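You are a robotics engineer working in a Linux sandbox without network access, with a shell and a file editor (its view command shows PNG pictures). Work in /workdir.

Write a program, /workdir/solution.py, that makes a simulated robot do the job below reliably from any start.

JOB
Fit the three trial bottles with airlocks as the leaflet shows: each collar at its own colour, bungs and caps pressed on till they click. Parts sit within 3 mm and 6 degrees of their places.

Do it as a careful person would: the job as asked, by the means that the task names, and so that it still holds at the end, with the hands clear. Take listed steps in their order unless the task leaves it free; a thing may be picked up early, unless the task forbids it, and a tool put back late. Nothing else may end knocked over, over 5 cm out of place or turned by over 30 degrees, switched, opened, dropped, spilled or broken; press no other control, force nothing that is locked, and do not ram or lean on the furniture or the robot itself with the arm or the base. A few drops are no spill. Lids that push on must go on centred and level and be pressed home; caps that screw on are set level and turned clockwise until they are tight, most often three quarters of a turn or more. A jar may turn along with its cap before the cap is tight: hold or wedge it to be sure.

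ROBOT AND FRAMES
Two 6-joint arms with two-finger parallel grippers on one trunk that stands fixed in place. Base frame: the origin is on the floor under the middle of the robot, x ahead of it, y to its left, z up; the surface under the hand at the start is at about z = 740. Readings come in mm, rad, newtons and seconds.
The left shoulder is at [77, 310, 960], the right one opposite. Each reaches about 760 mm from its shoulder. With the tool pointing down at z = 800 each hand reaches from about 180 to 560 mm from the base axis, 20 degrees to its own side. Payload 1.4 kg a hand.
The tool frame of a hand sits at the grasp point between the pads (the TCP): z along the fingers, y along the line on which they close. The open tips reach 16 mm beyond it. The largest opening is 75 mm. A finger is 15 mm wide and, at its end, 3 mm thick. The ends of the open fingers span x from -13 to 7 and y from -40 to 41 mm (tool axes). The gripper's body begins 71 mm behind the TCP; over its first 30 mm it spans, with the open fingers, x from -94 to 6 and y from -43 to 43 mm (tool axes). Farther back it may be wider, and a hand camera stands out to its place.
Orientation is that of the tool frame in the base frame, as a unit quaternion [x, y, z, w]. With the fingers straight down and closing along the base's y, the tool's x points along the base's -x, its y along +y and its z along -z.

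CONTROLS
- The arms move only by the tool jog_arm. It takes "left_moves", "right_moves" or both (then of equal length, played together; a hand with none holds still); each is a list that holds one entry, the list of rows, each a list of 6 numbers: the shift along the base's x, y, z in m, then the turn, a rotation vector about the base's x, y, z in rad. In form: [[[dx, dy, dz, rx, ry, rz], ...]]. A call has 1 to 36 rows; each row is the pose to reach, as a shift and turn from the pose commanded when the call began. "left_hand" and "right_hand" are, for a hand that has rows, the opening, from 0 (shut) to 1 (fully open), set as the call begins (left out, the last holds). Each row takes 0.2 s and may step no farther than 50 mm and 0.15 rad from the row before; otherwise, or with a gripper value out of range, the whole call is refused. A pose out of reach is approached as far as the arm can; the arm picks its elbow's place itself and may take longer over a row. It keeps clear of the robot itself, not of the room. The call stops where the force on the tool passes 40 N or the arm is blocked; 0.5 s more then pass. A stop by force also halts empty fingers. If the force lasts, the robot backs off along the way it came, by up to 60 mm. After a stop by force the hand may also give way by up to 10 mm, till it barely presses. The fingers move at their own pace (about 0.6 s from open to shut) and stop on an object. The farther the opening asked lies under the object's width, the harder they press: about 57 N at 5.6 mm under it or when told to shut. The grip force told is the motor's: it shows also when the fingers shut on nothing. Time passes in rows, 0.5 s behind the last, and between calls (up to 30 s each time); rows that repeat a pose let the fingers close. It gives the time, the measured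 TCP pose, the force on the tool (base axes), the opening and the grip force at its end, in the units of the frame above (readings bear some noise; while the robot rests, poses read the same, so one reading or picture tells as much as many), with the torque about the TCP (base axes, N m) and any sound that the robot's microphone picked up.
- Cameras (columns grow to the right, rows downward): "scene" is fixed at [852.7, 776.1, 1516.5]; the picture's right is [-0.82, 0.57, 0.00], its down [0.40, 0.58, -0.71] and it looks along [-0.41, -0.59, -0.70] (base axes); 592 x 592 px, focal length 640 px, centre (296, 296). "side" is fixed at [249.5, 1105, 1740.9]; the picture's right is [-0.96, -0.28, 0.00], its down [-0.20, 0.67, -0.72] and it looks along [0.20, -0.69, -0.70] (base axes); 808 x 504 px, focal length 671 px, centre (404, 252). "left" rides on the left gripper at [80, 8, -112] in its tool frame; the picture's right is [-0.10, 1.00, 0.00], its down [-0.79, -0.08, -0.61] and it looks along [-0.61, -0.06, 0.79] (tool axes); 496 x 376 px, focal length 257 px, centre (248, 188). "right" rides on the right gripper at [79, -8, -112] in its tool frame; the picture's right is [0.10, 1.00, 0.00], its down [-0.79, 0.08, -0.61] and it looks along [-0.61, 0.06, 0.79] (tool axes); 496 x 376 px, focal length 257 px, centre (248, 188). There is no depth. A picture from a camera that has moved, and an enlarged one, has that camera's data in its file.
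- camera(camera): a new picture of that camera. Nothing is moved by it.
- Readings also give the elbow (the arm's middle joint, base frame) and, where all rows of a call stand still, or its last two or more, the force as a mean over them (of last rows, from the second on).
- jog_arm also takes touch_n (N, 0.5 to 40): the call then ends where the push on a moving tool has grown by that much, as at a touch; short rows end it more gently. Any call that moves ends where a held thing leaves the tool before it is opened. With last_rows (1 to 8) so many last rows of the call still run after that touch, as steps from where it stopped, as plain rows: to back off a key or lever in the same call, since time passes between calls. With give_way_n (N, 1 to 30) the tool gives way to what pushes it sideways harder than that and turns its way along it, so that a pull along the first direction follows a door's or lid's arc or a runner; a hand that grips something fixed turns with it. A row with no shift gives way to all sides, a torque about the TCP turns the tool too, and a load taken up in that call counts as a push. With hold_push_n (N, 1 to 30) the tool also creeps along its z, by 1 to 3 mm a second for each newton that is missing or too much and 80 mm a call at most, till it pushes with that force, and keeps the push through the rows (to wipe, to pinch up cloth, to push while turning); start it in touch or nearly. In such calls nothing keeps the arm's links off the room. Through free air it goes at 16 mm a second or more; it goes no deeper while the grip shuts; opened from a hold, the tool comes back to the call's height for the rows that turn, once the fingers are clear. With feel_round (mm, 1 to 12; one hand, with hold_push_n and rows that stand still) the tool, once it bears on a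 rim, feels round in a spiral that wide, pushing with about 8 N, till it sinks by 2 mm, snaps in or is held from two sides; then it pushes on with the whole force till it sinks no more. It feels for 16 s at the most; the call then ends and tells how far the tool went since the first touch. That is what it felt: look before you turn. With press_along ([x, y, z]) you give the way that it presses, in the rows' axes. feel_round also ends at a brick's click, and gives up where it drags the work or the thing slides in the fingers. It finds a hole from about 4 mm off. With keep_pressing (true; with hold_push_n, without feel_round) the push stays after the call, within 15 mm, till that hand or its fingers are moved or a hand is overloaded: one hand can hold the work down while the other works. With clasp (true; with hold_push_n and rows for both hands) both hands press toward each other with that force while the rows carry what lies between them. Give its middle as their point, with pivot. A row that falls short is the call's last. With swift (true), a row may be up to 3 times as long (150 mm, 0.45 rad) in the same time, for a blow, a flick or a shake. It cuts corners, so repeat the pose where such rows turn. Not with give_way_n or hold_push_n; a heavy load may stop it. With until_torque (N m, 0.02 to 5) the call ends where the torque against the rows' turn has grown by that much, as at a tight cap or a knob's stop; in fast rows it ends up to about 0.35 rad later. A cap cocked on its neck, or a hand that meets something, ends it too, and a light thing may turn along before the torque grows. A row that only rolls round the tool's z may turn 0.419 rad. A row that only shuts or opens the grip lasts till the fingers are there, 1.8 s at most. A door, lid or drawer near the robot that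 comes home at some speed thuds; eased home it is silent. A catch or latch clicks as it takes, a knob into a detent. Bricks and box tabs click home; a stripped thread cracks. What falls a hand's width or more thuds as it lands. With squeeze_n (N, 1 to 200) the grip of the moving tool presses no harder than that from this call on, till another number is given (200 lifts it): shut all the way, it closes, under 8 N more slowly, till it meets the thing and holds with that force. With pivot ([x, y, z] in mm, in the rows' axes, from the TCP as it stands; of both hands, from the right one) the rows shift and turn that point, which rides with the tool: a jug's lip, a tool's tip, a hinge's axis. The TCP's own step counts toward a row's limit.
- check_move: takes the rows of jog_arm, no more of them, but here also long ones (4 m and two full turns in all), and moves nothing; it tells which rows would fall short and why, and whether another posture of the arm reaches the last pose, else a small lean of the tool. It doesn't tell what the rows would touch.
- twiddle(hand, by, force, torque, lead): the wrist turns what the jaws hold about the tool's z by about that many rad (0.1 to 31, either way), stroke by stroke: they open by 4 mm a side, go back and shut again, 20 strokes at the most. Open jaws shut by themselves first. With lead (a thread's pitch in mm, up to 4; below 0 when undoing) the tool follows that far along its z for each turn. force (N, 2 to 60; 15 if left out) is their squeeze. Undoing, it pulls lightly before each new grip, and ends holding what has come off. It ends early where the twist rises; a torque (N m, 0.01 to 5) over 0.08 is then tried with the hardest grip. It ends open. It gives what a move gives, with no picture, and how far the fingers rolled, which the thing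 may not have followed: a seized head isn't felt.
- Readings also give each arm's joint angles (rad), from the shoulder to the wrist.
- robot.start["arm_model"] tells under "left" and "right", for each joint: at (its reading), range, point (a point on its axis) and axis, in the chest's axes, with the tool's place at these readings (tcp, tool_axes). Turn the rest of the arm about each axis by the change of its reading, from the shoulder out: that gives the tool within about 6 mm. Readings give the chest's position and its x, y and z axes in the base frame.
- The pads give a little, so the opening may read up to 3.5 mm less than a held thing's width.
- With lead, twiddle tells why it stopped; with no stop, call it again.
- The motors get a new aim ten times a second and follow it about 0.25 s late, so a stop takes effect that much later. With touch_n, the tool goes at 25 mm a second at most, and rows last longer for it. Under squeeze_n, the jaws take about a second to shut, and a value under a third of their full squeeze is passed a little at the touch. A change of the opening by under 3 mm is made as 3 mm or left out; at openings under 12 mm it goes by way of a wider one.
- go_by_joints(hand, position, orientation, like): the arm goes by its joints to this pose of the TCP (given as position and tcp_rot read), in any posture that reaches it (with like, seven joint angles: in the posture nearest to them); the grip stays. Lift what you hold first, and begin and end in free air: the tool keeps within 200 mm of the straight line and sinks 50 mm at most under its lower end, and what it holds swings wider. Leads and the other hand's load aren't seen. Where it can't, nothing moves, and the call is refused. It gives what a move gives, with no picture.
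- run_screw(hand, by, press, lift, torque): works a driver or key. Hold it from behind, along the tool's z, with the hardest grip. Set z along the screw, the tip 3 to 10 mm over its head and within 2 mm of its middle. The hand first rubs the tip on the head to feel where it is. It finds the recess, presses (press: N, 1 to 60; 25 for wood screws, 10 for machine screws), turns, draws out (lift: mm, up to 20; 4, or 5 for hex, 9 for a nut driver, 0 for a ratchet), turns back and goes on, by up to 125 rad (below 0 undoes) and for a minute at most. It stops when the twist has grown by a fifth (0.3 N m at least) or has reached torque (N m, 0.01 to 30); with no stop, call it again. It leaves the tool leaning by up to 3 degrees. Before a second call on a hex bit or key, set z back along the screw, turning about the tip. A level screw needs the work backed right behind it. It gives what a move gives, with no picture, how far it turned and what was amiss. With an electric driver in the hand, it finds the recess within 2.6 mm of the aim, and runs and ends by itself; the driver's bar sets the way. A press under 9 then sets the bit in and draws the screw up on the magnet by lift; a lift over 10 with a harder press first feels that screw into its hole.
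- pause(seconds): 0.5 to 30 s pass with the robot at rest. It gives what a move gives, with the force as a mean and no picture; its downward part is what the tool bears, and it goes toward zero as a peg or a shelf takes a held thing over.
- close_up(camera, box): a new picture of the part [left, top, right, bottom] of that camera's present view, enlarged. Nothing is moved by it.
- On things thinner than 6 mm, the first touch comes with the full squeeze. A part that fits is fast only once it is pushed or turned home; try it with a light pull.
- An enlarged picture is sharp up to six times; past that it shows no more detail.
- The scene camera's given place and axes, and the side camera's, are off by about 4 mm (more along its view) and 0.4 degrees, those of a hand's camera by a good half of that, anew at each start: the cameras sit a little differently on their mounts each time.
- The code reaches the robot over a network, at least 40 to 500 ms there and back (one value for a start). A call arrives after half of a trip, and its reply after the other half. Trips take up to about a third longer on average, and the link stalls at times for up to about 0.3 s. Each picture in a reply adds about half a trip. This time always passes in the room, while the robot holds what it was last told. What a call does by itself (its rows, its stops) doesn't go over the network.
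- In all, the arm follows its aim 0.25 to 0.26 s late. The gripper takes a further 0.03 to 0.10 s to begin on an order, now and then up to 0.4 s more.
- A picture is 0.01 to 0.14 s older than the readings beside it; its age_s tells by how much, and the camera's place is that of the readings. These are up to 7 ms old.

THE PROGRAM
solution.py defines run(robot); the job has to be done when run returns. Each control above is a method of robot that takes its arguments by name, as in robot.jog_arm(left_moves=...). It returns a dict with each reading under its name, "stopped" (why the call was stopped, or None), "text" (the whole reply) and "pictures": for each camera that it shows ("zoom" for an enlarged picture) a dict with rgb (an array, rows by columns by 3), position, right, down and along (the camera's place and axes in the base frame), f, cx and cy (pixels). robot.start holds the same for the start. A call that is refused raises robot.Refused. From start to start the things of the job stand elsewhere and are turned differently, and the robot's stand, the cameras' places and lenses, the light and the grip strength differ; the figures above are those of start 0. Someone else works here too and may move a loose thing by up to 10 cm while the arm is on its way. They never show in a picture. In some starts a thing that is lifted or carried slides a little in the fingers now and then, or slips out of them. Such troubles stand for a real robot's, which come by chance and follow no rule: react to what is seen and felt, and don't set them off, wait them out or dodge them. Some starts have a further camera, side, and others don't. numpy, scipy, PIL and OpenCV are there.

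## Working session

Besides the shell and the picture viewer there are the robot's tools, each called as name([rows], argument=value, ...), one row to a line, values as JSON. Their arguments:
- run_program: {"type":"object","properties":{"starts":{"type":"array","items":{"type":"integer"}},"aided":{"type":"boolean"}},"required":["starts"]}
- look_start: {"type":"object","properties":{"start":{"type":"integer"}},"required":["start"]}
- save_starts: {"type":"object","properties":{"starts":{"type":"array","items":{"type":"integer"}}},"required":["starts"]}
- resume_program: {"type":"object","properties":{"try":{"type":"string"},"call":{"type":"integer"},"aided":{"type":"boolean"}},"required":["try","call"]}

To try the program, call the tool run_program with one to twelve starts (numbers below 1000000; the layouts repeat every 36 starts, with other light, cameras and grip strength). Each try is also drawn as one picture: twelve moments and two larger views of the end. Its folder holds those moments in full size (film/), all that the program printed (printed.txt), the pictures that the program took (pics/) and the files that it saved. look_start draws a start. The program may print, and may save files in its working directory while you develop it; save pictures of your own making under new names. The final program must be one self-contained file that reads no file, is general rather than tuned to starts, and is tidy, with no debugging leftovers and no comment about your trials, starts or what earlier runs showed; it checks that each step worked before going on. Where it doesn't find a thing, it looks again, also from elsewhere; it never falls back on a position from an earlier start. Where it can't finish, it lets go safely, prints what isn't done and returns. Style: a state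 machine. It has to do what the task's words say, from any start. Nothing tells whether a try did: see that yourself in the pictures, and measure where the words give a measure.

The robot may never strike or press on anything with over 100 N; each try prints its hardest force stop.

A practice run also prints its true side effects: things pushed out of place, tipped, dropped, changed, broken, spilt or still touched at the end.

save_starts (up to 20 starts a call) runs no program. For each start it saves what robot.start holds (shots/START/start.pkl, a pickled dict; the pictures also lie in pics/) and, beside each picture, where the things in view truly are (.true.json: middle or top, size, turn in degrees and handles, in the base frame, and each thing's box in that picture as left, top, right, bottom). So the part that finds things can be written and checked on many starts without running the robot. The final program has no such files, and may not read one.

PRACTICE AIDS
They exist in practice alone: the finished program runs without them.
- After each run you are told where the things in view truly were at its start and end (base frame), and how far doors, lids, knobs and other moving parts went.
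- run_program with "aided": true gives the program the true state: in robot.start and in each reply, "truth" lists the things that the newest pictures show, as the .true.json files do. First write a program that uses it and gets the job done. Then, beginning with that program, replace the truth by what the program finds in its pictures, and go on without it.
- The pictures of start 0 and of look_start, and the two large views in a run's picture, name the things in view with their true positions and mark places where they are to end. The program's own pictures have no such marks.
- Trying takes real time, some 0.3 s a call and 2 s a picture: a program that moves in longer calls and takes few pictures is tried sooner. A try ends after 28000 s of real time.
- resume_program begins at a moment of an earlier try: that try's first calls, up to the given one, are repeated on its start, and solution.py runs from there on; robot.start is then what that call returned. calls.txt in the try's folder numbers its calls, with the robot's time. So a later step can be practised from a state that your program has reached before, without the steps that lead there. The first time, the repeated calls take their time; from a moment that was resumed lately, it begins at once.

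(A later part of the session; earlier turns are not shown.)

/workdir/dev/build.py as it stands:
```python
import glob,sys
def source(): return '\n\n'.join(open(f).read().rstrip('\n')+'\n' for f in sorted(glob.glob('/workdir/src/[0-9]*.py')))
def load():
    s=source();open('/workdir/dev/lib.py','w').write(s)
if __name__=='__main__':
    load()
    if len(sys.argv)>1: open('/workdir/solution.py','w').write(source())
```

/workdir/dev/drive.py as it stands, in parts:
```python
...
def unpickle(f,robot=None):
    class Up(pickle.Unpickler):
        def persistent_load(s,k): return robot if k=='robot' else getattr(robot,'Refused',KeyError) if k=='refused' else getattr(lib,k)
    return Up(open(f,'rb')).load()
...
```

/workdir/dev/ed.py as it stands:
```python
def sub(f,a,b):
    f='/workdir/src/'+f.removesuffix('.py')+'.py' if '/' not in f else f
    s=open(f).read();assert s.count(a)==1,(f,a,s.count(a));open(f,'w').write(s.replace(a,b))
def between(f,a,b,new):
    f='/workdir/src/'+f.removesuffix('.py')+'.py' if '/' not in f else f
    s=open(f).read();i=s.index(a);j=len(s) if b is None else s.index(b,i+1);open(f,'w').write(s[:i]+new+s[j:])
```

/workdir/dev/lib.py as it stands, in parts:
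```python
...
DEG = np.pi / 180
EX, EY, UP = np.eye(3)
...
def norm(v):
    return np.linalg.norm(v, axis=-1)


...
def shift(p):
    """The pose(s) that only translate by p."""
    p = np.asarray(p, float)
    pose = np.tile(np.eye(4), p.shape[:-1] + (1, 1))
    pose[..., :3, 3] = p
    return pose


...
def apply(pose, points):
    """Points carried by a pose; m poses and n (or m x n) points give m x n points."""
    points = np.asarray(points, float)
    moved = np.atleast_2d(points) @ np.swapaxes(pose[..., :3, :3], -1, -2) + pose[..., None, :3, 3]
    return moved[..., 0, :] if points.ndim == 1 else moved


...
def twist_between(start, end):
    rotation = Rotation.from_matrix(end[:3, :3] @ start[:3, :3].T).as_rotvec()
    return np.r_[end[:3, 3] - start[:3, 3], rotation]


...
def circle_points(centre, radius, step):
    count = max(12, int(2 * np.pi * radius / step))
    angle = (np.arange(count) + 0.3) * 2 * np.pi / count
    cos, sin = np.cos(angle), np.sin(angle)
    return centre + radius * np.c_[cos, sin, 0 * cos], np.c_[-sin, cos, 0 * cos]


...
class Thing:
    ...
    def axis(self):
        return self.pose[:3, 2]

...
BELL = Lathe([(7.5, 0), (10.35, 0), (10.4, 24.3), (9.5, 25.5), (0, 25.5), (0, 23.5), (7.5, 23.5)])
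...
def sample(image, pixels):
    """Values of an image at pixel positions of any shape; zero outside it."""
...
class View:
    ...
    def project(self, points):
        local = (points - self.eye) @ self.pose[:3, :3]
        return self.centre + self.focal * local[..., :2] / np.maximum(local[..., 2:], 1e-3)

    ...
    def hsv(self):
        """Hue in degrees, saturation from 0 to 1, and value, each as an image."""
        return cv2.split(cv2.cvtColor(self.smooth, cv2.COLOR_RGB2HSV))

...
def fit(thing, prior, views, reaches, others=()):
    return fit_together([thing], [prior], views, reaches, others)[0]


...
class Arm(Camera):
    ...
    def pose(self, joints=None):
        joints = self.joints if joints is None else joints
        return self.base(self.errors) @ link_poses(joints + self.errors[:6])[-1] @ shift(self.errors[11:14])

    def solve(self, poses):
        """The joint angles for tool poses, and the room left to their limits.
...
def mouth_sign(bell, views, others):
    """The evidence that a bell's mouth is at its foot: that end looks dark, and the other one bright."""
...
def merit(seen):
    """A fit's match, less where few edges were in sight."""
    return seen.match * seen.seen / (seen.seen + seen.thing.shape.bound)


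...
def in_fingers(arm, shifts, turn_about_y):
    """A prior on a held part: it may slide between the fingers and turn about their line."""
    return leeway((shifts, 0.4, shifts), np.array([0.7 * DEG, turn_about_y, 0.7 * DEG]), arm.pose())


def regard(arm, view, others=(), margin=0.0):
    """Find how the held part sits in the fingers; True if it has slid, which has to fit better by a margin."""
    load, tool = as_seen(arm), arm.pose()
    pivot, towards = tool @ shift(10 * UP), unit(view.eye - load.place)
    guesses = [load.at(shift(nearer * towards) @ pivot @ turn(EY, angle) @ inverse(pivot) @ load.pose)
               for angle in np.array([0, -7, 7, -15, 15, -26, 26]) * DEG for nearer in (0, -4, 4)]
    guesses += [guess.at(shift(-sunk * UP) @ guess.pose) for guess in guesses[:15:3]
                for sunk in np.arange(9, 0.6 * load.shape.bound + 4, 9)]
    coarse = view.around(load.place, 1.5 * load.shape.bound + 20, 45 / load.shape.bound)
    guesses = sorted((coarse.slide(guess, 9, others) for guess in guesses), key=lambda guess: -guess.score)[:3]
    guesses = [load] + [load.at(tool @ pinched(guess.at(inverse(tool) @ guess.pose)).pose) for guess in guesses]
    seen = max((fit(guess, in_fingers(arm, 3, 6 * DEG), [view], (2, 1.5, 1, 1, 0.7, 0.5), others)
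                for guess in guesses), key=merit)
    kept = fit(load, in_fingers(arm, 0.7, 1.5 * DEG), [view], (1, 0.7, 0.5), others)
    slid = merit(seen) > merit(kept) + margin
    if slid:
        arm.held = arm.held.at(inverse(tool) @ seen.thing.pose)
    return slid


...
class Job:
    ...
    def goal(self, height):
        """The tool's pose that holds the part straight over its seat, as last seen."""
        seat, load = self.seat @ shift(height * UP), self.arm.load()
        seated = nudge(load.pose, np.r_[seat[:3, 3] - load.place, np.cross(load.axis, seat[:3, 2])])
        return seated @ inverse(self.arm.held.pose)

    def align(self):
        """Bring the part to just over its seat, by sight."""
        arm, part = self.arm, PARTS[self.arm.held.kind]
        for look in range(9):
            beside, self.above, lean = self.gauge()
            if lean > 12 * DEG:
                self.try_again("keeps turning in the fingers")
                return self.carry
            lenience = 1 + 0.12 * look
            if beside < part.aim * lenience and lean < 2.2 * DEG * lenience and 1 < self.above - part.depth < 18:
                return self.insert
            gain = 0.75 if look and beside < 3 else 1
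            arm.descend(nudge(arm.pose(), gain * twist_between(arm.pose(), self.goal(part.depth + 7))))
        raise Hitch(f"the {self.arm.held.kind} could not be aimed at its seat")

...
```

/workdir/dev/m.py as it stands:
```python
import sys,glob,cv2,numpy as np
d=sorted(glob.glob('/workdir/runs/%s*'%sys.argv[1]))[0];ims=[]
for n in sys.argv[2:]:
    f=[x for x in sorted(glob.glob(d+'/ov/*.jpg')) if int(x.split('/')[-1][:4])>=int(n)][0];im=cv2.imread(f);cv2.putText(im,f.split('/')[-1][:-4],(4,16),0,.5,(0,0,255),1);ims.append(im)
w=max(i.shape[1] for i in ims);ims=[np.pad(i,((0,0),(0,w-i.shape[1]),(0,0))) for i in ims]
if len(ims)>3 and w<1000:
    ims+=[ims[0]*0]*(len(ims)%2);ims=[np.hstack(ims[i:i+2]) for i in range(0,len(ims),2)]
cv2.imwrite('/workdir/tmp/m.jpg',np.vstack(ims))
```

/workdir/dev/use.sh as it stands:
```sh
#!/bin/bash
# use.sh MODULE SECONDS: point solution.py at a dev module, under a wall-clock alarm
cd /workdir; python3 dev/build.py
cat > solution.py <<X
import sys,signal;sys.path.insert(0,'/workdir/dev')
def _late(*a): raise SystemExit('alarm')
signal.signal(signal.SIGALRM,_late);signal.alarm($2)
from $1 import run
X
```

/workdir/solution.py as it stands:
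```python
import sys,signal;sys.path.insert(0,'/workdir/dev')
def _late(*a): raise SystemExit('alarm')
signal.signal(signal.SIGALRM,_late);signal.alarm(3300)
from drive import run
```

View /workdir/tmp/m.jpg

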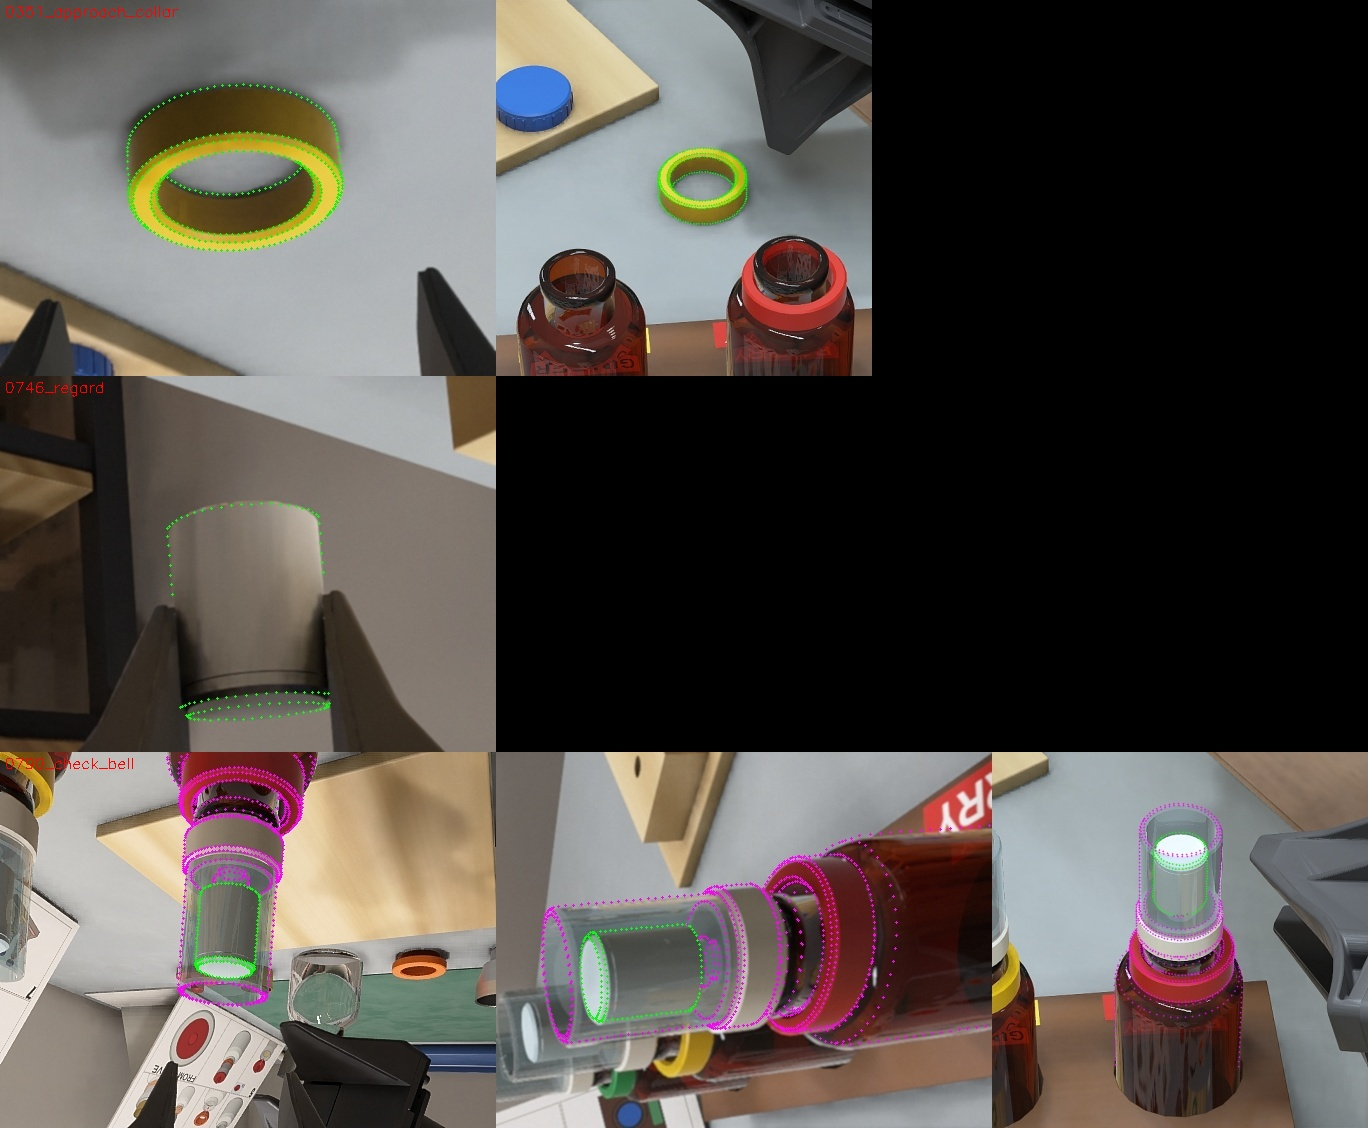

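```bash
cd /workdir; cat src/50_finding.py
```

```text
# ---------------------------------------------------------------------------------------------
# Finding things
# ---------------------------------------------------------------------------------------------

# Each colour's bounds in hue (degrees), saturation and value.
COLOURS = {
    "red label": ((-20, 13), (0.2, 1), (95, 256)), "yellow label": ((42, 65), (0.4, 1), (90, 256)),
    "green label": ((85, 175), (0.16, 1), (70, 256)), "brown": ((0, 34), (0.28, 0.8), (25, 170)),
    "wood": ((26, 50), (0.2, 0.6), (135, 256)), "orange": ((17, 36), (0.62, 1), (150, 256)),
    "red": ((-18, 12), (0.42, 1), (110, 256)), "yellow": ((40, 62), (0.6, 1), (110, 256)),
    "green": ((95, 165), (0.3, 1), (70, 256)), "blue": ((200, 245), (0.25, 1), (70, 256)),
    "amber": ((-25, 22), (0.55, 1), (0, 115))}
PLAN_CELL, PLAN_CORNER, PLAN_SIZE = 3.0, np.array([0.0, -600.0]), (360, 540)
PLAN_CELLS = PLAN_CORNER + PLAN_CELL * np.stack(np.indices(PLAN_SIZE), -1)


def standing_out(view, image, table, steps):
    """By how much an image exceeds both its surroundings and its level on the bare table."""
    level = np.median(image[table]) if table.any() else np.median(image)
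    width = 2 * int(np.clip(42 * view.scale(view.on_level(view.size / 2, TABLE_TOP)), 20, 120)) + 1
    around = cv2.medianBlur(np.clip((image - level) * steps, 0, 255).astype(np.uint8), width)
    return image - level - around / steps


def coloured(view, colour):
    """The mask of the pixels that have a named colour."""
    hue, saturation, value = view.hsv
    if colour in COLOURS:
        hues, saturations, values = COLOURS[colour]
        return (((hue - hues[0]) % 360 < hues[1] - hues[0]) & (saturation >= saturations[0])
                & (saturation <= saturations[1]) & (value >= values[0]) & (value < values[1]))
    red, green, blue = cv2.split(np.log(view.smooth + 4))
    table = (value > 90) & (saturation < 0.17)
    if colour == "white":
        return (standing_out(view, blue, table, 250) > 0.1) & (saturation < 0.22)
    tint = cv2.GaussianBlur(1.5 * green - red - 0.5 * blue, (0, 0), 1.2)
    return (standing_out(view, tint, table, 1000) > 0.03) & (value > 70) & (saturation < 0.45)


def plan_of(views, colour, level):
    """For each cell of a plan at some level, the share of the views that show a colour there."""
    cells, total = np.dstack([PLAN_CELLS, np.full(PLAN_SIZE, level)]), 0
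    for view in views:
        marks = np.dstack([coloured(view, colour), view.hsv[2] > 45]).astype(np.float32)
        total = total + sample(marks, view.project(cells))
    return total[..., 0] / np.maximum(total[..., 1], np.maximum(total[..., 0], 1))


def plan_guess(views, patches, headings, allowed=True):
    """The pose on the table at which patches of (colour, xs, ys, height, weight) match best."""
    half = int(max(np.hypot(np.abs(xs).max(), np.abs(ys).max()) for _, xs, ys, _, _ in patches) / PLAN_CELL) + 1
    patterns = {}
    for colour, xs, ys, height, weight in patches:
        pattern = patterns.setdefault((colour, height), np.zeros((2 * half + 1,) * 2, np.float32))
        patch = pattern[tuple(slice(*np.int32(np.round(np.array(ends) / PLAN_CELL + half + 0.5)))
                              for ends in (xs, ys))]
        patch += weight / patch.size
    plans = {(colour, height): plan_of(views, colour, TABLE_TOP + height) for colour, height in patterns}
    guesses = []
    for heading in headings:
        turning = cv2.getRotationMatrix2D((half, half), heading / DEG, 1)
        scores = allowed * sum(cv2.filter2D(plans[key], -1, cv2.warpAffine(pattern, turning, pattern.shape),
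                                            borderType=cv2.BORDER_CONSTANT) for key, pattern in patterns.items())
        guesses.append((scores.max(), *PLAN_CELLS.reshape(-1, 2)[scores.argmax()], heading))
    _, x, y, heading = max(guesses)
    return leaning([x, y, TABLE_TOP], heading)


def find_stand(view, guess=None, lean=0.0, carried=()):
    """The stand's Fit in a view whose camera may lean by `lean`, or None. `carried` is in its frame."""
    if guess is None:
        patches = [("brown", (-126, 126), (-22, 42), 30, 1)] + [
            (f"{colour} label", (x - 28, x + 28), (y - 8, y + 8), 30, 1) for colour, (x, y, _) in LABELS.items()]
        guess = Thing("stand", STAND, plan_guess([view], patches, np.arange(0, 360, 4) * DEG) @ shift(15 * UP))
    leans = np.linspace(-lean, lean, 1 + 2 * int(np.ceil(lean / (3.5 * DEG))))
    guesses = [guess.at(nudge(guess.pose, np.r_[farther * (guess.place - view.eye), x, y, heading]))
               for farther in (leans if lean else (-0.015, 0, 0.015)) for x in leans for y in leans
               for heading in np.array([-1.7, 0, 1.7]) * DEG]
    others = [thing.at(guess.pose @ thing.pose) for thing in carried]
    seen = best_fit(guesses, [view], 9, leeway(10, 3 * DEG), (3, 2.5, 2, 1.5, 1.5, 1, 1), others)
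    return seen if seen.match > 0.5 and seen.seen > 600 else None


def on_table(stand, view):
    """The stand set level on the table, where a view shows its top."""
    top = view.on_level(view.project(apply(stand.pose, 15 * UP)), TABLE_TOP + 30)
    return stand.at(leaning(top - 15 * UP, np.arctan2(stand.pose[1, 0], stand.pose[0, 0])))


def find_furniture(views, stand):
    """The two boards, the rack, the leaflet and the other kit's things."""
    def settled(kind, shape, pose):
        coarse = [view.around(pose[:3, 3], shape.bound + 20, 0.6) for view in views
                  if view.shows(apply(pose, shape.corners)).any()]
        shifts = np.pad(square(7) * 2.0, ((0, 0), (0, 1)))
        guess = max((best_shift(Thing(kind, shape, pose @ turn(UP, heading)), shifts, coarse)
                     for heading in np.arange(-3, 4, 1.5) * DEG), key=lambda thing: thing.score)
        return fit(guess, leeway((4, 4, 0.5), (1e-4, 1e-4, DEG)), views, (4, 3, 2, 1.5, 1), [stand]).thing

    def near(x, y):
        return norm(PLAN_CELLS - stand.place[:2] - [x, y]) < 190

    headings, found = np.arange(-21, 22, 3) * DEG, []
    for shape, side in ((LEFT_BOARD, 1), (RIGHT_BOARD, -1)):
        x, y, _ = shape.corners.max(0)
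        patches = [("wood", (-x, x), (-y, y), 10, 2), ("wood", (-x - 24, x + 24), (-y - 24, y + 24), 10, -1.3)]
        found.append(settled("board", shape, plan_guess(views, patches, headings, near(0, 280 * side)) @ shift(5 * UP)))
    found.append(Thing("rack", RACK, found[1].pose @ RACK_ON_BOARD))
    patches = []
    for colour, up, ys in (("brown", 46, (-199, -75)), ("brown", 36, (-35, 35)), ("brown", 220, (90, 180)),
                           ("blue", 48, (-106, -88)), ("blue", 48, (-146, -128)), ("blue", 48, (-186, -168))):
        x, _, z = apply(LEAFLET_FACE, up * EX)
        patches.append((colour, (x - 6, x + 6), ys, z, 1))
    found.append(settled("leaflet", LEAFLET, plan_guess(views, patches, headings, near(230, 20))))
    patches = [("orange", (-27, 27), (-27, 27), 12, 2), ("red", (255, 295), (-20, 20), 6, 1),
               ("green label", (-110, 270), (50, 110), 0, 1)]
    ring = settled("kit", OTHER_KIT[1][0], plan_guess(views, patches, [0], near(-40, 500)) @ shift(7 * UP))
    return found + [Thing("kit", shape, shift(ring.place * [1, 1, 0] + TABLE_TOP * UP + place))
                    for shape, place in OTHER_KIT]


def solid(things):
    """Those things whose shapes are known well enough to tell what they hide."""
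    return [thing for thing in things if thing.kind != "kit"]


def resting(kind, place, heading, tilt):
    """A part with its lowest point on the level of a place."""
    thing = Thing(kind, PARTS[kind].shape, leaning(place, heading, tilt))
    radius, height = thing.shape.start.T
    return thing.at(shift(max(radius * np.sin(tilt) - height * np.cos(tilt)) * UP) @ thing.pose)


def flipped(thing):
    """A part turned end for end, with its widest section staying in place."""
    radii, heights = thing.shape.start.T
    wide = heights[radii > 0.9 * radii.max()]
    return thing.at(thing.pose @ shift((wide.min() + wide.max()) * UP) @ turn(EX, np.pi))


def close_views(views, thing, radius, scale, count=5):
    """The sharpest views that show a thing, cut down to its surroundings."""
    showing = [view for view in views if view.shows(apply(thing.pose, thing.shape.fill[::5])).mean() > 0.4]
    showing.sort(key=lambda view: -view.scale(thing.place))
    return [view.around(thing.place, thing.shape.bound + radius, scale) for view in showing[:count]]


def recognise(kind, view, marks, pixel, views, others):
    """The part of this kind that best fits the marked blob round a pixel of one view."""
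    part, guesses = PARTS[kind], []
    bound, middle = part.shape.bound, view.on_level(pixel, TABLE_TOP + 5 + part.shape.height / 2)
    scale = 24 / bound
    coarse = view.around(middle, 1.8 * bound, scale, marks)
    for tilt in np.array(part.tilts) * DEG:
        for heading in np.linspace(0, 2 * np.pi, int(20 * np.sin(tilt) + 1.5), endpoint=False):
            guess = resting(kind, (TABLE_TOP + 5) * UP, heading, tilt)
            guess.pose[:3, 3] = view.on_level(pixel, guess.place[2])
            guesses.append(coarse.slide(guess, 0.55 * bound + 3, others))
    guesses.sort(key=lambda guess: -guess.score)
    guesses = guesses[:7] + [guess for guess in guesses[7:] if guess.axis[2] > 0.999]
    coarse = close_views(views, guesses[0], 45, scale)
    towards = (view.eye - middle) / (view.eye - middle)[2]
    guesses = sorted((best_shift(guess, np.arange(-12, 36, 1.2 / scale)[:, None] * towards, coarse, others)
                      for guess in guesses), key=lambda guess: -guess.score)
    thing = laid_down(guesses[:3], views, others)
    thing.score -= np.interp(hovering(thing, others), (-20, -10, 0, 12), (0.3, 0.1, 0, 0.12))
    return thing


def laid_down(guesses, views, others):
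    """The part that fits best from these guesses, resting on what is beneath it, and scored."""
    seen = refine(guesses, views, others)
    near = close_views(views, seen.thing, 25, 70 / seen.thing.shape.bound)
    if near:
        seen = fit(grounded(seen.thing, others), leeway((6, 6, 0.3), 2 * DEG), near, (2, 1.5, 1), others)
    return Thing(seen.thing.kind, seen.thing.shape, seen.thing.pose, merit(seen) - buried(seen.thing, others))


def buried(thing, others):
    """The share of a part, leaving out its foot, that would lie inside other solids."""
    fill = thing.shape.fill
    points = apply(thing.pose, fill[fill[:, 2] > -0.15 * thing.shape.height])
    return sum((other.distance(points) < -3).mean() for other in others
               if other.kind in ("rack", "leaflet", "stand", "bottle"))


def refine(guesses, views, others):
    """The best Fit of a part from these guesses, also trying it the other way up."""
    shape, prior = guesses[0].shape, leeway(5, 12 * DEG)
    near = close_views(views, guesses[0], 25, 70 / shape.bound)
    if not near:
        return Fit(guesses[0], 0, 0, None)
    reaches = np.array([3, 2.2, 1.6, 1.2, 0.8]) * max(shape.bound / 30, 0.8)
    best = max((fit(guess, prior, near, reaches, others) for guess in guesses), key=merit)
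    margin = 0.06 + 1.5 * foot_sign(best.thing, near, others)
    if margin < 0 or (best.thing.axis[2] < 0.8 and shape is not COLLAR):
        other = fit(flipped(best.thing), prior, near, reaches, others)
        return other if merit(other) > merit(best) + margin else best
    return best


def foot_sign(thing, views, others):
    """For parts whose outline is much the same either way up, the evidence that the foot is at the right end."""
    test = {"bell": mouth_sign, "body": stem_sign}.get(thing.kind)
    return test(thing, views, others) if test else 0.0


def stem_sign(body, views, others):
    """The evidence that a body's stem is at its foot, from the side views that show both ends."""
    stems = [Thing("stem", STEM, end.pose @ shift((STEM.height - BODY.height) / 2 * UP)) for end in (body, flipped(body))]
    sign = 0.0
    for view in views:
        if all(view.shows(stem.corners, others).mean() > 0.6 for stem in stems):
            coarse = view.around(body.place, 75, 2.5)
            slides = square(int((1 + view.doubt) * coarse.scale(body.place)))
            foot, head = (coarse.agreement(stem, slides, others).max() for stem in stems)
            sign += (foot - head) * norm(np.cross(unit(view.eye - body.place), body.axis)) ** 4
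    return sign


def mouth_sign(bell, views, others):
    """The evidence that a bell's mouth is at its foot: that end looks dark, and the other one bright."""
    sign = 0.0
    for view, end in itertools.product(views, (-1, 1)):
        face = apply(bell.pose, circle_points(end * BELL.height / 2 * UP, 3.5, 2)[0])
        facing = end * unit(view.eye - face.mean(0)) @ bell.axis
        if facing > 0.2 and view.shows(face, others).all():
            white = np.percentile(sample(view.hsv[2], view.project(apply(bell.pose, BELL.fill))), 75)
            sign += end * facing * (np.median(sample(view.hsv[2], view.project(face))) / (white + 1) - 0.55)
    return sign


def look_closely(thing, views, others, level):
    """The Fit of a part that lies about where it is thought to, from a near first view.

    Fits are the less likely, the farther from this level their middle is.
    """
    bound, towards = thing.shape.bound, unit(views[0].eye - thing.place)
    coarse = views[0].around(thing.place, bound + 20, 30 / bound)
    tipping = 26 * DEG * unit(np.cross(UP, thing.axis)) * (thing.axis[2] < 0.99)
    guesses = [max((coarse.slide(thing.at(nudge(thing.pose, np.r_[nearer * towards, turns])), 13, others)
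                    for nearer in (-7, 0, 7)), key=lambda guess: guess.score)
               for turns in np.vstack([np.zeros(3), 9 * DEG * np.eye(3), -9 * DEG * np.eye(3), tipping, -tipping])]
    guesses = [coarse.slide(thing, 13, others)] + sorted(guesses, key=lambda guess: -guess.score)[:3]
    fits = [fit(refine([guess], views, others).thing, leeway(3, 5 * DEG), views, (1, 0.7, 0.5), others)
            for guess in guesses]
    return max(fits, key=lambda seen: merit(seen) - 0.0004 * min((seen.thing.place[2] - level) ** 2, 300)
               - 0.1 * angle_between(seen.thing.axis, thing.axis).clip(0, 0.5))


def grounded(thing, others):
    """A part stood straight if it nearly is, and let down on what lies just beneath it."""
    if thing.axis[2] > np.cos(3 * DEG):
        thing = thing.at(shift(thing.place))
    gap = hovering(thing, others)
    return thing.at(shift(-gap * UP) @ thing.pose) if abs(gap) < 15 else thing


def hovering(thing, others):
    """How far a part would have to sink to rest on the table, a board, the rack or the stand."""
    points, gaps = apply(thing.pose, thing.shape.surface(5)), []
    for border in (-7, -2, 4):
        levels = np.full(len(points), TABLE_TOP)
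        for support in (other for other in others if other.kind in ("board", "rack", "stand")):
            local, top = apply(inverse(support.pose), points), support.corners[:, 2].max()
            above = (abs(local[:, :2]) < support.shape.corners.max(0)[:2] + border).all(1)
            levels = np.where(above & (thing.place[2] > top - 5), np.maximum(levels, top), levels)
        gaps.append((points[:, 2] - levels).min())
    return min(gaps, key=abs)


def merit(seen):
    """A fit's match, less where few edges were in sight."""
    return seen.match * seen.seen / (seen.seen + seen.thing.shape.bound)


def erase(marks, view, thing, border=4):
    """Unmark the pixels that a thing covers."""
    if ((thing.corners - view.eye) @ view.pose[:3, 2]).min() > 20:
        hull = cv2.convexHull(np.int32(view.project(thing.corners)))
        cv2.fillConvexPoly(marks, hull, 0)
        cv2.polylines(marks, [hull], True, 0, int(2 * border * view.scale(thing.place)) + 1)


def likeliest_blob(views, marks, part, bounds):
    """The marked blob that is most like a whole part: its view's number, middle and pixels."""
    best, likeness = None, 0.1
    for k, view in enumerate(views):
        _, labels, stats, middles = cv2.connectedComponentsWithStats(marks[k])
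        for i in np.flatnonzero(stats[1:, 4] > 25) + 1:
            place, (left, top, width, height, area) = view.on_level(middles[i], TABLE_TOP + 20), stats[i]
            share = area / view.scale(place) ** 2 / part.area
            whole = min(left, top, *(view.size - [left + width, top + height])) > 0
            rank = min(share, 1, 9 / share ** 2) * min(view.scale(place), 1.5) * (1 if whole else 0.5)
            if rank > likeness and (place[:2] > bounds[0]).all() and (place[:2] < bounds[1]).all():
                best, likeness = (k, middles[i], labels == i), rank
    return best


def find_parts(wanted, views, known, bounds, hints=()):
    """Parts of the wanted kinds (a list, with repeats) that the known things don't account for.

    The hints are tried first, then the coloured blobs. Doubtful finds make up what is missing.
    """
    wanted, found, doubtful = list(wanted), [], []

    def take(thing, doubt=False):
        """Count a find in if it is wanted, is clear enough, and isn't one of those found before."""
        new = (thing.kind in wanted and thing.score > PARTS[thing.kind].sure / (1 + doubt)
               and all(norm(other.place - thing.place) > 9 and other.distance(thing.place) > 8 * doubt
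                       for other in found))
        if new:
            found.append(thing)
            wanted.remove(thing.kind)
        return new

    for hint in hints:
        take(laid_down([hint], views, solid(known + found)))
    for colour in dict.fromkeys(part.colour for kind, part in PARTS.items() if kind in wanted):
        marks = [cv2.morphologyEx(coloured(view, colour).astype(np.uint8), cv2.MORPH_OPEN, np.ones((2, 2)))
                 for view in views]
        for (view, mask), thing in itertools.product(zip(views, marks), known + found):
            if thing.kind not in ("board", "rack") and (colour != "amber" or thing.kind in ("stand", "bottle")):
                erase(mask, view, thing)
        for _ in range(4 * sum(PARTS[kind].colour == colour for kind in wanted) + 3):
            kinds = [kind for kind in dict.fromkeys(wanted) if PARTS[kind].colour == colour]
            blob = likeliest_blob(views, marks, PARTS[kinds[0]], bounds) if kinds else None
            if blob is None:
                break
            k, pixel, pixels = blob
            thing = max((recognise(kind, views[k], marks[k], pixel, views, solid(known + found)) for kind in kinds),
                        key=lambda thing: thing.score)
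            if take(thing):
                for view, mask in zip(views, marks):
                    erase(mask, view, thing)
            else:
                doubtful.append(thing)
            if thing not in found or marks[k][pixels].mean() > 0.7:
                marks[k][pixels] = 0
    for thing in sorted(doubtful, key=lambda thing: -thing.score):
        take(thing, doubt=True)
    return found
```

```bash
cd /workdir/dev; python3 m.py 039_start38 475 485; cat t_flip2.py
```

```text
from drive import *
import glob
for pat in('approach','align','insert'):
  R=[]
  for f in sorted(glob.glob('/workdir/runs/03[017]*/ov/*_%s_body.pkl'%pat)):
    th,F,V,O=unpickle(f);t=F[0].thing
    if F[0].seen<400: continue
    R.append((stem_sign(t,V,list(O)+[x.thing for x in F[1:]]),merit(F[0]),f.split('/')[3],f.split('/')[-1][:4],t.axis[2]))
  R.sort();print(pat,len(R),np.percentile([r[0] for r in R],[25,50,75]).round(2).tolist());[print('%.2f %.2f %s %s %.1f'%r) for r in R[:7]]
```

View /workdir/tmp/m.jpg

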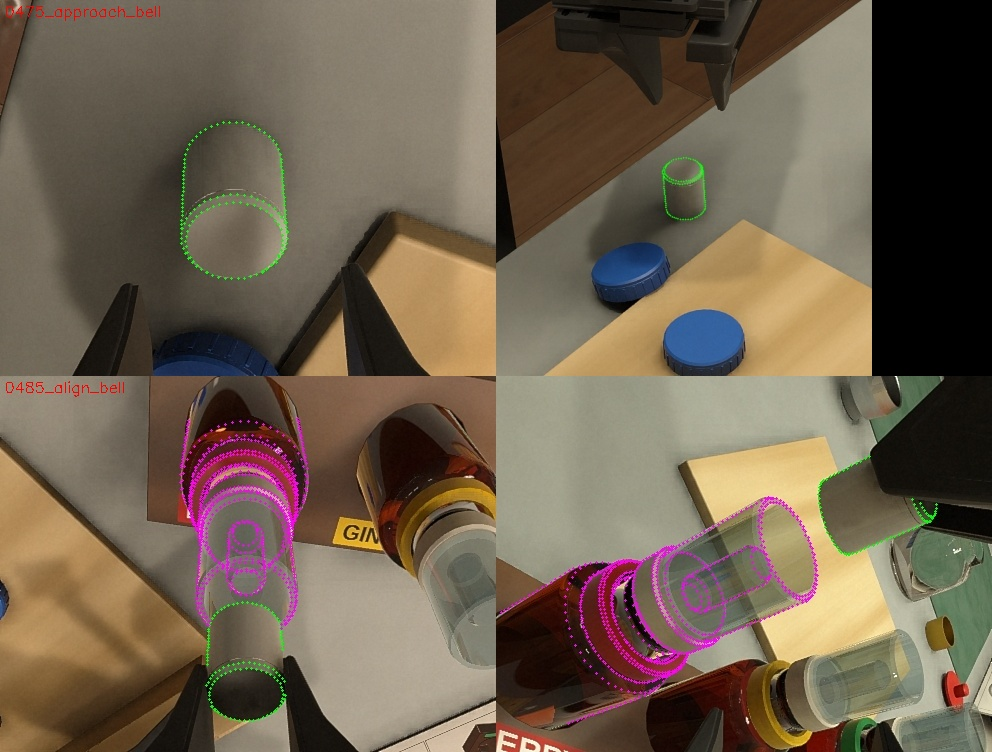

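```bash
cd /workdir/dev; cat > t_flip3.py <<'E'
from drive import *
import glob
for pat in('approach','align','insert'):
  R=[]
  for f in sorted(glob.glob('/workdir/runs/03[3-9]*/ov/*_%s_bell.pkl'%pat)):
    th,F,V,O=unpickle(f);t=F[0].thing
    if merit(F[0])<0.45: continue
    R.append((mouth_sign(t,V,list(O)),merit(F[0]),f.split('/')[3],f.split('/')[-1][:4],t.axis[2]))
  R.sort();print(pat,len(R),np.percentile([r[0] for r in R],[25,50,75]).round(2).tolist());[print('  %.2f %.2f %s %s %.1f'%r) for r in R[:4]+[r for r in R[4:] if r[4]<0.8]]
E
python3 t_flip3.py; cat > e.py <<'E'
from ed import *
sub('50_finding','''    """The evidence that a bell's mouth is at its foot: that end looks dark, and the other one bright."""''',
'''    """The evidence that a bell's mouth is at its foot: that end looks darker than its rim and the wall."""''')
sub('50_finding','''        face = apply(bell.pose, circle_points(end * BELL.height / 2 * UP, 3.5, 2)[0])
''','''        face, rim = (apply(bell.pose, circle_points(end * BELL.height / 2 * UP, radius, 2)[0]) for radius in (3.5, 8.8))
''')
sub('50_finding','''            white = np.percentile(sample(view.hsv[2], view.project(apply(bell.pose, BELL.fill))), 75)
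''','''            white = min(np.percentile(sample(view.hsv[2], view.project(points)), 75)
                        for points in (rim, apply(bell.pose, BELL.fill)))
''')
sub('75_looking','''    seen = max((fit(guess, in_fingers(arm, 3, 6 * DEG), [view], (2, 1.5, 1, 1, 0.7, 0.5), others)
                for guess in guesses), key=merit)
''','''    fits = [fit(guess, in_fingers(arm, 3, 6 * DEG), [view], (2, 1.5, 1, 1, 0.7, 0.5), others) for guess in guesses]
    seen = max(fits, key=lambda seen: merit(seen) - 0.006 * min(norm(seen.thing.place - load.place), 9))
''')
sub('80_job','''            if lean > 12 * DEG:
''','''            goal = self.goal(part.depth + 7)
            if lean > (12 if arm.solve(shift(18 * UP) @ goal)[1] > 0.03 else 3.5) * DEG:
''')
sub('80_job','''twist_between(arm.pose(), self.goal(part.depth + 7))''','''twist_between(arm.pose(), goal)''')
E
python3 e.py; python3 build.py; python3 t_flip3.py
```

```text
approach 75 [0.25, 0.51, 0.65]
  -0.03 0.72 038_start63 0535 0.0
  0.00 0.69 038_start63 0582 0.0
  0.00 0.74 037_start42 0629 0.0
  0.00 0.76 037_start60 0762 0.0
  0.00 0.80 037_start60 0765 0.0
  0.00 0.85 037_start67 0627 -0.0
  0.09 0.69 037_start67 0613 0.0
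  0.11 0.77 038_start63 0564 0.1
  0.12 0.70 037_start42 0650 0.0
  0.12 0.71 037_start42 0646 0.0
  0.13 0.65 038_start70 0835 0.0
  0.15 0.66 037_start48 0595 0.0
  0.16 0.55 037_start48 0579 0.1
  0.20 0.70 037_start67 0609 0.0
align 131 [-0.04, 0.0, 0.14]
  -0.17 0.67 039_start38 0485 1.0
  -0.14 0.62 039_start41 0459 1.0
  -0.14 0.62 039_start41 0463 1.0
  -0.13 0.64 039_start41 0455 1.0
insert 81 [-0.01, 0.02, 0.15]
  -0.13 0.50 039_start40 0533 1.0
  -0.13 0.68 039_start41 0467 1.0
  -0.12 0.58 039_start40 0530 1.0
  -0.07 0.60 039_start43 0514 1.0
approach 75 [0.25, 0.52, 0.65]
  -0.05 0.72 038_start63 0535 0.0
  -0.01 0.55 037_start48 0579 0.1
  0.00 0.69 038_start63 0582 0.0
  0.00 0.74 037_start42 0629 0.0
  0.00 0.76 037_start60 0762 0.0
  0.00 0.80 037_start60 0765 0.0
  0.00 0.85 037_start67 0627 -0.0
  0.03 0.65 038_start70 0835 0.0
  0.03 0.66 037_start48 0595 0.0
  0.03 0.70 037_start42 0650 0.0
  0.08 0.71 037_start42 0646 0.0
  0.11 0.77 038_start63 0564 0.1
  0.16 0.69 037_start67 0613 0.0
  0.19 0.70 037_start67 0609 0.0
align 131 [0.03, 0.1, 0.18]
  -0.07 0.55 039_start40 0524 1.0
  -0.01 0.62 039_start41 0459 1.0
  0.00 0.47 037_start60 0775 1.0
  0.00 0.54 037_start60 0778 1.0
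insert 81 [0.05, 0.11, 0.2]
  0.00 0.48 037_start60 0781 1.0
  0.00 0.51 037_start67 0595 1.0
  0.00 0.54 037_start42 0669 1.0
  0.00 0.54 037_start67 0654 1.0
```

```bash
cd /workdir/dev; ./use.sh drive 3300
```

```text
(no output)
```

run_program(starts=[46,47,49,50,51,52], aided=true)

```text
start 46: the program ran to its end; ended at 1331 s after 750 calls; force stops 0; side effects: none; picture: runs/040_start46/film.png
truly, at the start (base frame, mm): trial bottle stand middle [492.0, 185.0, 755.0], turned 38.0 degrees; amber bottle middle [571.0, 593.0, 800.0], turned -8.0 degrees; red collar middle [503.0, 495.0, 755.0], turned -90.0 degrees; airlock body middle [498.0, -194.0, 771.0], turned 156.0 degrees; airlock bell middle [353.0, -63.0, 753.0], turned 50.0 degrees; amber bottle middle [566.0, 479.0, 800.0], turned -179.0 degrees; yellow collar middle [503.0, 415.0, 755.0], turned -90.0 degrees; airlock body middle [487.0, -35.0, 781.0], turned 61.0 degrees; airlock bell middle [669.0, -107.0, 753.0], turned 80.0 degrees; amber bottle middle [588.0, 413.0, 800.0], turned -90.0 degrees; green collar middle [503.0, 575.0, 755.0], turned -90.0 degrees; airlock body middle [662.0, -188.0, 771.0], turned 119.0 degrees; airlock bell middle [445.0, 12.0, 763.0], turned -24.0 degrees; bung middle [349.0, 531.0, 752.0], turned -133.0 degrees; airlock cap middle [361.0, 16.0, 751.0], turned 147.0 degrees; bung middle [447.0, 471.0, 762.0], turned 175.0 degrees
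truly, at the end (base frame, mm): trial bottle stand middle [492.0, 185.0, 755.0], turned 38.0 degrees; amber bottle middle [424.0, 136.0, 800.0], turned -60.0 degrees; red collar middle [423.0, 135.0, 835.0], turned -156.0 degrees; airlock body middle [557.0, 241.0, 872.0], turned -171.0 degrees; airlock bell middle [490.0, 186.0, 882.0], turned 88.0 degrees; amber bottle middle [557.0, 241.0, 800.0], turned 158.0 degrees; yellow collar middle [490.0, 188.0, 835.0], turned 142.0 degrees; airlock body middle [491.0, 187.0, 872.0], turned 83.0 degrees; airlock bell middle [557.0, 240.0, 882.0], turned 86.0 degrees; amber bottle middle [491.0, 188.0, 800.0], turned -81.0 degrees; green collar middle [557.0, 241.0, 835.0], turned -128.0 degrees; airlock body middle [424.0, 136.0, 872.0], turned 156.0 degrees; airlock bell middle [424.0, 135.0, 882.0], turned -2.0 degrees; bung middle [424.0, 136.0, 850.0], turned 174.0 degrees; airlock cap middle [424.0, 136.0, 901.0], turned 24.0 degrees; bung middle [491.0, 188.0, 850.0], turned 139.0 degrees
Trying again: the bell is not in the grip.

start 47: the program ran to its end; ended at 1218 s after 689 calls; force stops 0; side effects: none; picture: runs/040_start47/film.png
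truly, at the start (base frame, mm): trial bottle stand middle [446.0, 125.0, 755.0], turned 157.0 degrees; amber bottle middle [590.0, 487.0, 800.0], turned -173.0 degrees; red collar middle [482.0, 399.0, 755.0], turned -85.0 degrees; airlock body middle [470.0, -44.0, 771.0], turned 12.0 degrees; airlock bell middle [548.0, -294.0, 753.0], turned -100.0 degrees; amber bottle middle [567.0, 407.0, 800.0], turned -85.0 degrees; yellow collar middle [488.0, 306.0, 755.0], turned -168.0 degrees; airlock body middle [555.0, -42.0, 771.0], turned -165.0 degrees; airlock bell middle [301.0, -259.0, 753.0], turned 30.0 degrees; amber bottle middle [589.0, 221.0, 766.0], turned 6.0 degrees; green collar middle [475.0, 479.0, 755.0], turned -85.0 degrees; airlock body middle [472.0, -251.0, 781.0], turned 158.0 degrees; airlock bell middle [622.0, -83.0, 753.0], turned -56.0 degrees; bung middle [404.0, 492.0, 762.0], turned -118.0 degrees; airlock cap middle [334.0, -105.0, 755.0], turned 14.0 degrees; bung middle [297.0, 430.0, 752.0], turned -64.0 degrees
truly, at the end (base frame, mm): trial bottle stand middle [446.0, 125.0, 755.0], turned 157.0 degrees; amber bottle middle [445.0, 122.0, 800.0], turned 149.0 degrees; red collar middle [524.0, 88.0, 835.0], turned -122.0 degrees; airlock body middle [445.0, 122.0, 872.0], turned 36.0 degrees; airlock bell middle [445.0, 124.0, 882.0], turned -108.0 degrees; amber bottle middle [523.0, 89.0, 800.0], turned -121.0 degrees; yellow collar middle [445.0, 121.0, 835.0], turned 170.0 degrees; airlock body middle [523.0, 89.0, 872.0], turned -158.0 degrees; airlock bell middle [523.0, 89.0, 882.0], turned 83.0 degrees; amber bottle middle [366.0, 155.0, 800.0], turned -48.0 degrees; green collar middle [368.0, 154.0, 835.0],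 turned -168.0 degrees; airlock body middle [366.0, 155.0, 872.0], turned -168.0 degrees; airlock bell middle [368.0, 155.0, 882.0], turned -33.0 degrees; bung middle [445.0, 122.0, 850.0], turned -170.0 degrees; airlock cap middle [366.0, 155.0, 901.0], turned -10.0 degrees; bung middle [523.0, 89.0, 850.0], turned -149.0 degrees

start 49: the program ran to its end; ended at 1457 s after 787 calls; force stops 0; side effects: none; picture: runs/040_start49/film.png
truly, at the start (base frame, mm): trial bottle stand middle [415.0, 99.0, 755.0], turned 153.0 degrees; amber bottle middle [632.0, 500.0, 765.0], turned 87.0 degrees; red collar middle [422.0, 390.0, 755.0], turned -86.0 degrees; airlock body middle [478.0, -88.0, 781.0], turned -53.0 degrees; airlock bell middle [410.0, -29.0, 750.0], turned 0.0 degrees; amber bottle middle [490.0, 408.0, 800.0], turned 89.0 degrees; yellow collar middle [427.0, 310.0, 755.0], turned -86.0 degrees; airlock body middle [485.0, -293.0, 771.0], turned -121.0 degrees; airlock bell middle [439.0, -299.0, 750.0], turned -2.0 degrees; amber bottle middle [609.0, 325.0, 765.0], turned -71.0 degrees; green collar middle [394.0, 457.0, 755.0], turned 13.0 degrees; airlock body middle [396.0, -98.0, 781.0], turned 4.0 degrees; airlock bell middle [290.0, -186.0, 750.0], turned 87.0 degrees; bung middle [310.0, 460.0, 762.0], turned 138.0 degrees; airlock cap middle [337.0, -106.0, 755.0], turned 110.0 degrees; bung middle [283.0, 397.0, 752.0], turned 125.0 degrees
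truly, at the end (base frame, mm): trial bottle stand middle [415.0, 99.0, 755.0], turned 153.0 degrees; amber bottle middle [488.0, 58.0, 800.0], turned 142.0 degrees; red collar middle [489.0, 57.0, 835.0], turned -129.0 degrees; airlock body middle [413.0, 96.0, 872.0], turned -4.0 degrees; airlock bell middle [488.0, 59.0, 882.0], turned 147.0 degrees; amber bottle middle [413.0, 96.0, 800.0], turned 47.0 degrees; yellow collar middle [414.0, 97.0, 835.0], turned 146.0 degrees; airlock body middle [339.0, 136.0, 872.0], turned -89.0 degrees; airlock bell middle [338.0, 136.0, 882.0], turned 84.0 degrees; amber bottle middle [339.0, 136.0, 800.0], turned -79.0 degrees; green collar middle [340.0, 135.0, 835.0], turned -45.0 degrees; airlock body middle [488.0, 58.0, 872.0], turned 21.0 degrees; airlock bell middle [414.0, 97.0, 882.0], turned -48.0 degrees; bung middle [339.0, 136.0, 850.0], turned 79.0 degrees; airlock cap middle [339.0, 136.0, 901.0], turned -172.0 degrees; bung middle [413.0, 96.0, 850.0], turned 144.0 degrees

start 50: the program ran to its end; ended at 1287 s after 746 calls; force stops 0; side effects: none; picture: runs/040_start50/film.png
truly, at the start (base frame, mm): trial bottle stand middle [490.0, 206.0, 755.0], turned -77.0 degrees; amber bottle middle [512.0, 589.0, 800.0], turned 162.0 degrees; red collar middle [412.0, 511.0, 755.0], turned -93.0 degrees; airlock body middle [421.0, 3.0, 781.0], turned -160.0 degrees; airlock bell middle [387.0, -172.0, 763.0], turned 161.0 degrees; amber bottle middle [497.0, 507.0, 800.0], turned -93.0 degrees; yellow collar middle [401.0, 401.0, 755.0], turned 111.0 degrees; airlock body middle [320.0, -194.0, 771.0], turned 23.0 degrees; airlock bell middle [566.0, -138.0, 753.0], turned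 -101.0 degrees; amber bottle middle [588.0, 421.0, 765.0], turned -95.0 degrees; green collar middle [420.0, 578.0, 755.0], turned -8.0 degrees; airlock body middle [258.0, -18.0, 771.0], turned -58.0 degrees; airlock bell middle [480.0, -190.0, 750.0], turned -173.0 degrees; bung middle [247.0, 592.0, 752.0], turned -111.0 degrees; airlock cap middle [319.0, -51.0, 755.0], turned 21.0 degrees; bung middle [307.0, 538.0, 762.0], turned 121.0 degrees
truly, at the end (base frame, mm): trial bottle stand middle [491.0, 206.0, 755.0], turned -77.0 degrees; amber bottle middle [513.0, 125.0, 800.0], turned 116.0 degrees; red collar middle [477.0, 288.0, 835.0], turned -125.0 degrees; airlock body middle [476.0, 288.0, 872.0], turned -132.0 degrees; airlock bell middle [513.0, 124.0, 882.0], turned -174.0 degrees; amber bottle middle [476.0, 288.0, 800.0], turned -109.0 degrees; yellow collar middle [496.0, 206.0, 835.0], turned 78.0 degrees; airlock body middle [495.0, 207.0, 872.0], turned 81.0 degrees; airlock bell middle [476.0, 288.0, 882.0], turned -28.0 degrees; amber bottle middle [495.0, 207.0, 800.0], turned 6.0 degrees; green collar middle [514.0, 125.0, 835.0], turned -56.0 degrees; airlock body middle [513.0, 125.0, 872.0], turned 3.0 degrees; airlock bell middle [494.0, 207.0, 882.0], turned -61.0 degrees; bung middle [495.0, 207.0, 850.0], turned -171.0 degrees; airlock cap middle [476.0, 288.0, 901.0], turned 78.0 degrees; bung middle [476.0, 288.0, 850.0], turned 71.0 degrees

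start 51: the program ran to its end; ended at 1342 s after 719 calls; force stops 0; side effects: none; picture: runs/040_start51/film.png
truly, at the start (base frame, mm): trial bottle stand middle [464.0, 110.0, 755.0], turned 170.0 degrees; amber bottle middle [531.0, 495.0, 800.0], turned -160.0 degrees; red collar middle [438.0, 407.0, 755.0], turned 86.0 degrees; airlock body middle [582.0, -280.0, 771.0], turned 123.0 degrees; airlock bell middle [640.0, -117.0, 750.0], turned 81.0 degrees; amber bottle middle [557.0, 418.0, 800.0], turned -85.0 degrees; yellow collar middle [474.0, 301.0, 755.0], turned -167.0 degrees; airlock body middle [468.0, -261.0, 771.0], turned -5.0 degrees; airlock bell middle [578.0, -21.0, 750.0], turned 173.0 degrees; amber bottle middle [564.0, 336.0, 800.0], turned -85.0 degrees; green collar middle [466.0, 491.0, 755.0], turned -85.0 degrees; airlock body middle [487.0, -100.0, 766.0], turned 85.0 degrees; airlock bell middle [288.0, -150.0, 753.0], turned 93.0 degrees; bung middle [311.0, 516.0, 752.0], turned -95.0 degrees; airlock cap middle [437.0, -64.0, 755.0], turned -123.0 degrees; bung middle [292.0, 408.0, 752.0], turned -11.0 degrees
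truly, at the end (base frame, mm): trial bottle stand middle [464.0, 110.0, 755.0], turned 170.0 degrees; amber bottle middle [381.0, 120.0, 800.0], turned 144.0 degrees; red collar middle [545.0, 92.0, 835.0], turned 51.0 degrees; airlock body middle [464.0, 106.0, 872.0], turned -156.0 degrees; airlock bell middle [465.0, 105.0, 882.0], turned 113.0 degrees; amber bottle middle [545.0, 91.0, 800.0], turned -125.0 degrees; yellow collar middle [464.0, 105.0, 835.0], turned 169.0 degrees; airlock body middle [381.0, 120.0, 872.0], turned 41.0 degrees; airlock bell middle [545.0, 92.0, 882.0], turned -123.0 degrees; amber bottle middle [464.0, 106.0, 800.0], turned -109.0 degrees; green collar middle [381.0, 120.0, 835.0], turned -110.0 degrees; airlock body middle [545.0, 92.0, 872.0], turned 141.0 degrees; airlock bell middle [380.0, 121.0, 882.0], turned 129.0 degrees; bung middle [381.0, 120.0, 850.0], turned -104.0 degrees; airlock cap middle [464.0, 106.0, 901.0], turned -103.0 degrees; bung middle [464.0, 106.0, 850.0], turned -97.0 degrees
Trying again: the bell sits badly in the grip.

start 52: the program ran to its end; ended at 1399 s after 759 calls; force stops 0; side effects: none; picture: runs/040_start52/film.png
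truly, at the start (base frame, mm): trial bottle stand middle [369.0, 53.0, 755.0], turned -176.0 degrees; amber bottle middle [552.0, 493.0, 790.0], turned -126.0 degrees; red collar middle [372.0, 395.0, 755.0], turned -82.0 degrees; airlock body middle [571.0, -156.0, 756.0], turned -111.0 degrees; airlock bell middle [278.0, -88.0, 750.0], turned 70.0 degrees; amber bottle middle [507.0, 411.0, 800.0], turned -34.0 degrees; yellow collar middle [399.0, 325.0, 755.0], turned 139.0 degrees; airlock body middle [427.0, -35.0, 755.0], turned -51.0 degrees; airlock bell middle [454.0, -89.0, 763.0], turned 83.0 degrees; amber bottle middle [567.0, 277.0, 765.0], turned -88.0 degrees; green collar middle [379.0, 489.0, 755.0], turned 71.0 degrees; airlock body middle [425.0, -281.0, 771.0], turned 87.0 degrees; airlock bell middle [249.0, -36.0, 753.0], turned -132.0 degrees; bung middle [288.0, 469.0, 762.0], turned 89.0 degrees; airlock cap middle [395.0, -100.0, 755.0], turned -99.0 degrees; bung middle [269.0, 385.0, 762.0], turned 132.0 degrees
truly, at the end (base frame, mm): trial bottle stand middle [369.0, 53.0, 755.0], turned -176.0 degrees; amber bottle middle [286.0, 43.0, 800.0], turned 163.0 degrees; red collar middle [453.0, 55.0, 835.0], turned -123.0 degrees; airlock body middle [453.0, 55.0, 872.0], turned -71.0 degrees; airlock bell middle [454.0, 54.0, 882.0], turned -155.0 degrees; amber bottle middle [369.0, 49.0, 800.0], turned -91.0 degrees; yellow collar middle [370.0, 49.0, 835.0], turned 7.0 degrees; airlock body middle [369.0, 49.0, 872.0], turned -176.0 degrees; airlock bell middle [369.0, 49.0, 882.0], turned 118.0 degrees; amber bottle middle [453.0, 54.0, 800.0], turned -150.0 degrees; green collar middle [286.0, 44.0, 835.0], turned 15.0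 degrees; airlock body middle [285.0, 43.0, 872.0], turned 137.0 degrees; airlock bell middle [286.0, 43.0, 882.0], turned -112.0 degrees; bung middle [286.0, 43.0, 850.0], turned -72.0 degrees; airlock cap middle [285.0, 43.0, 901.0], turned -80.0 degrees; bung middle [453.0, 54.0, 850.0], turned 24.0 degrees
```

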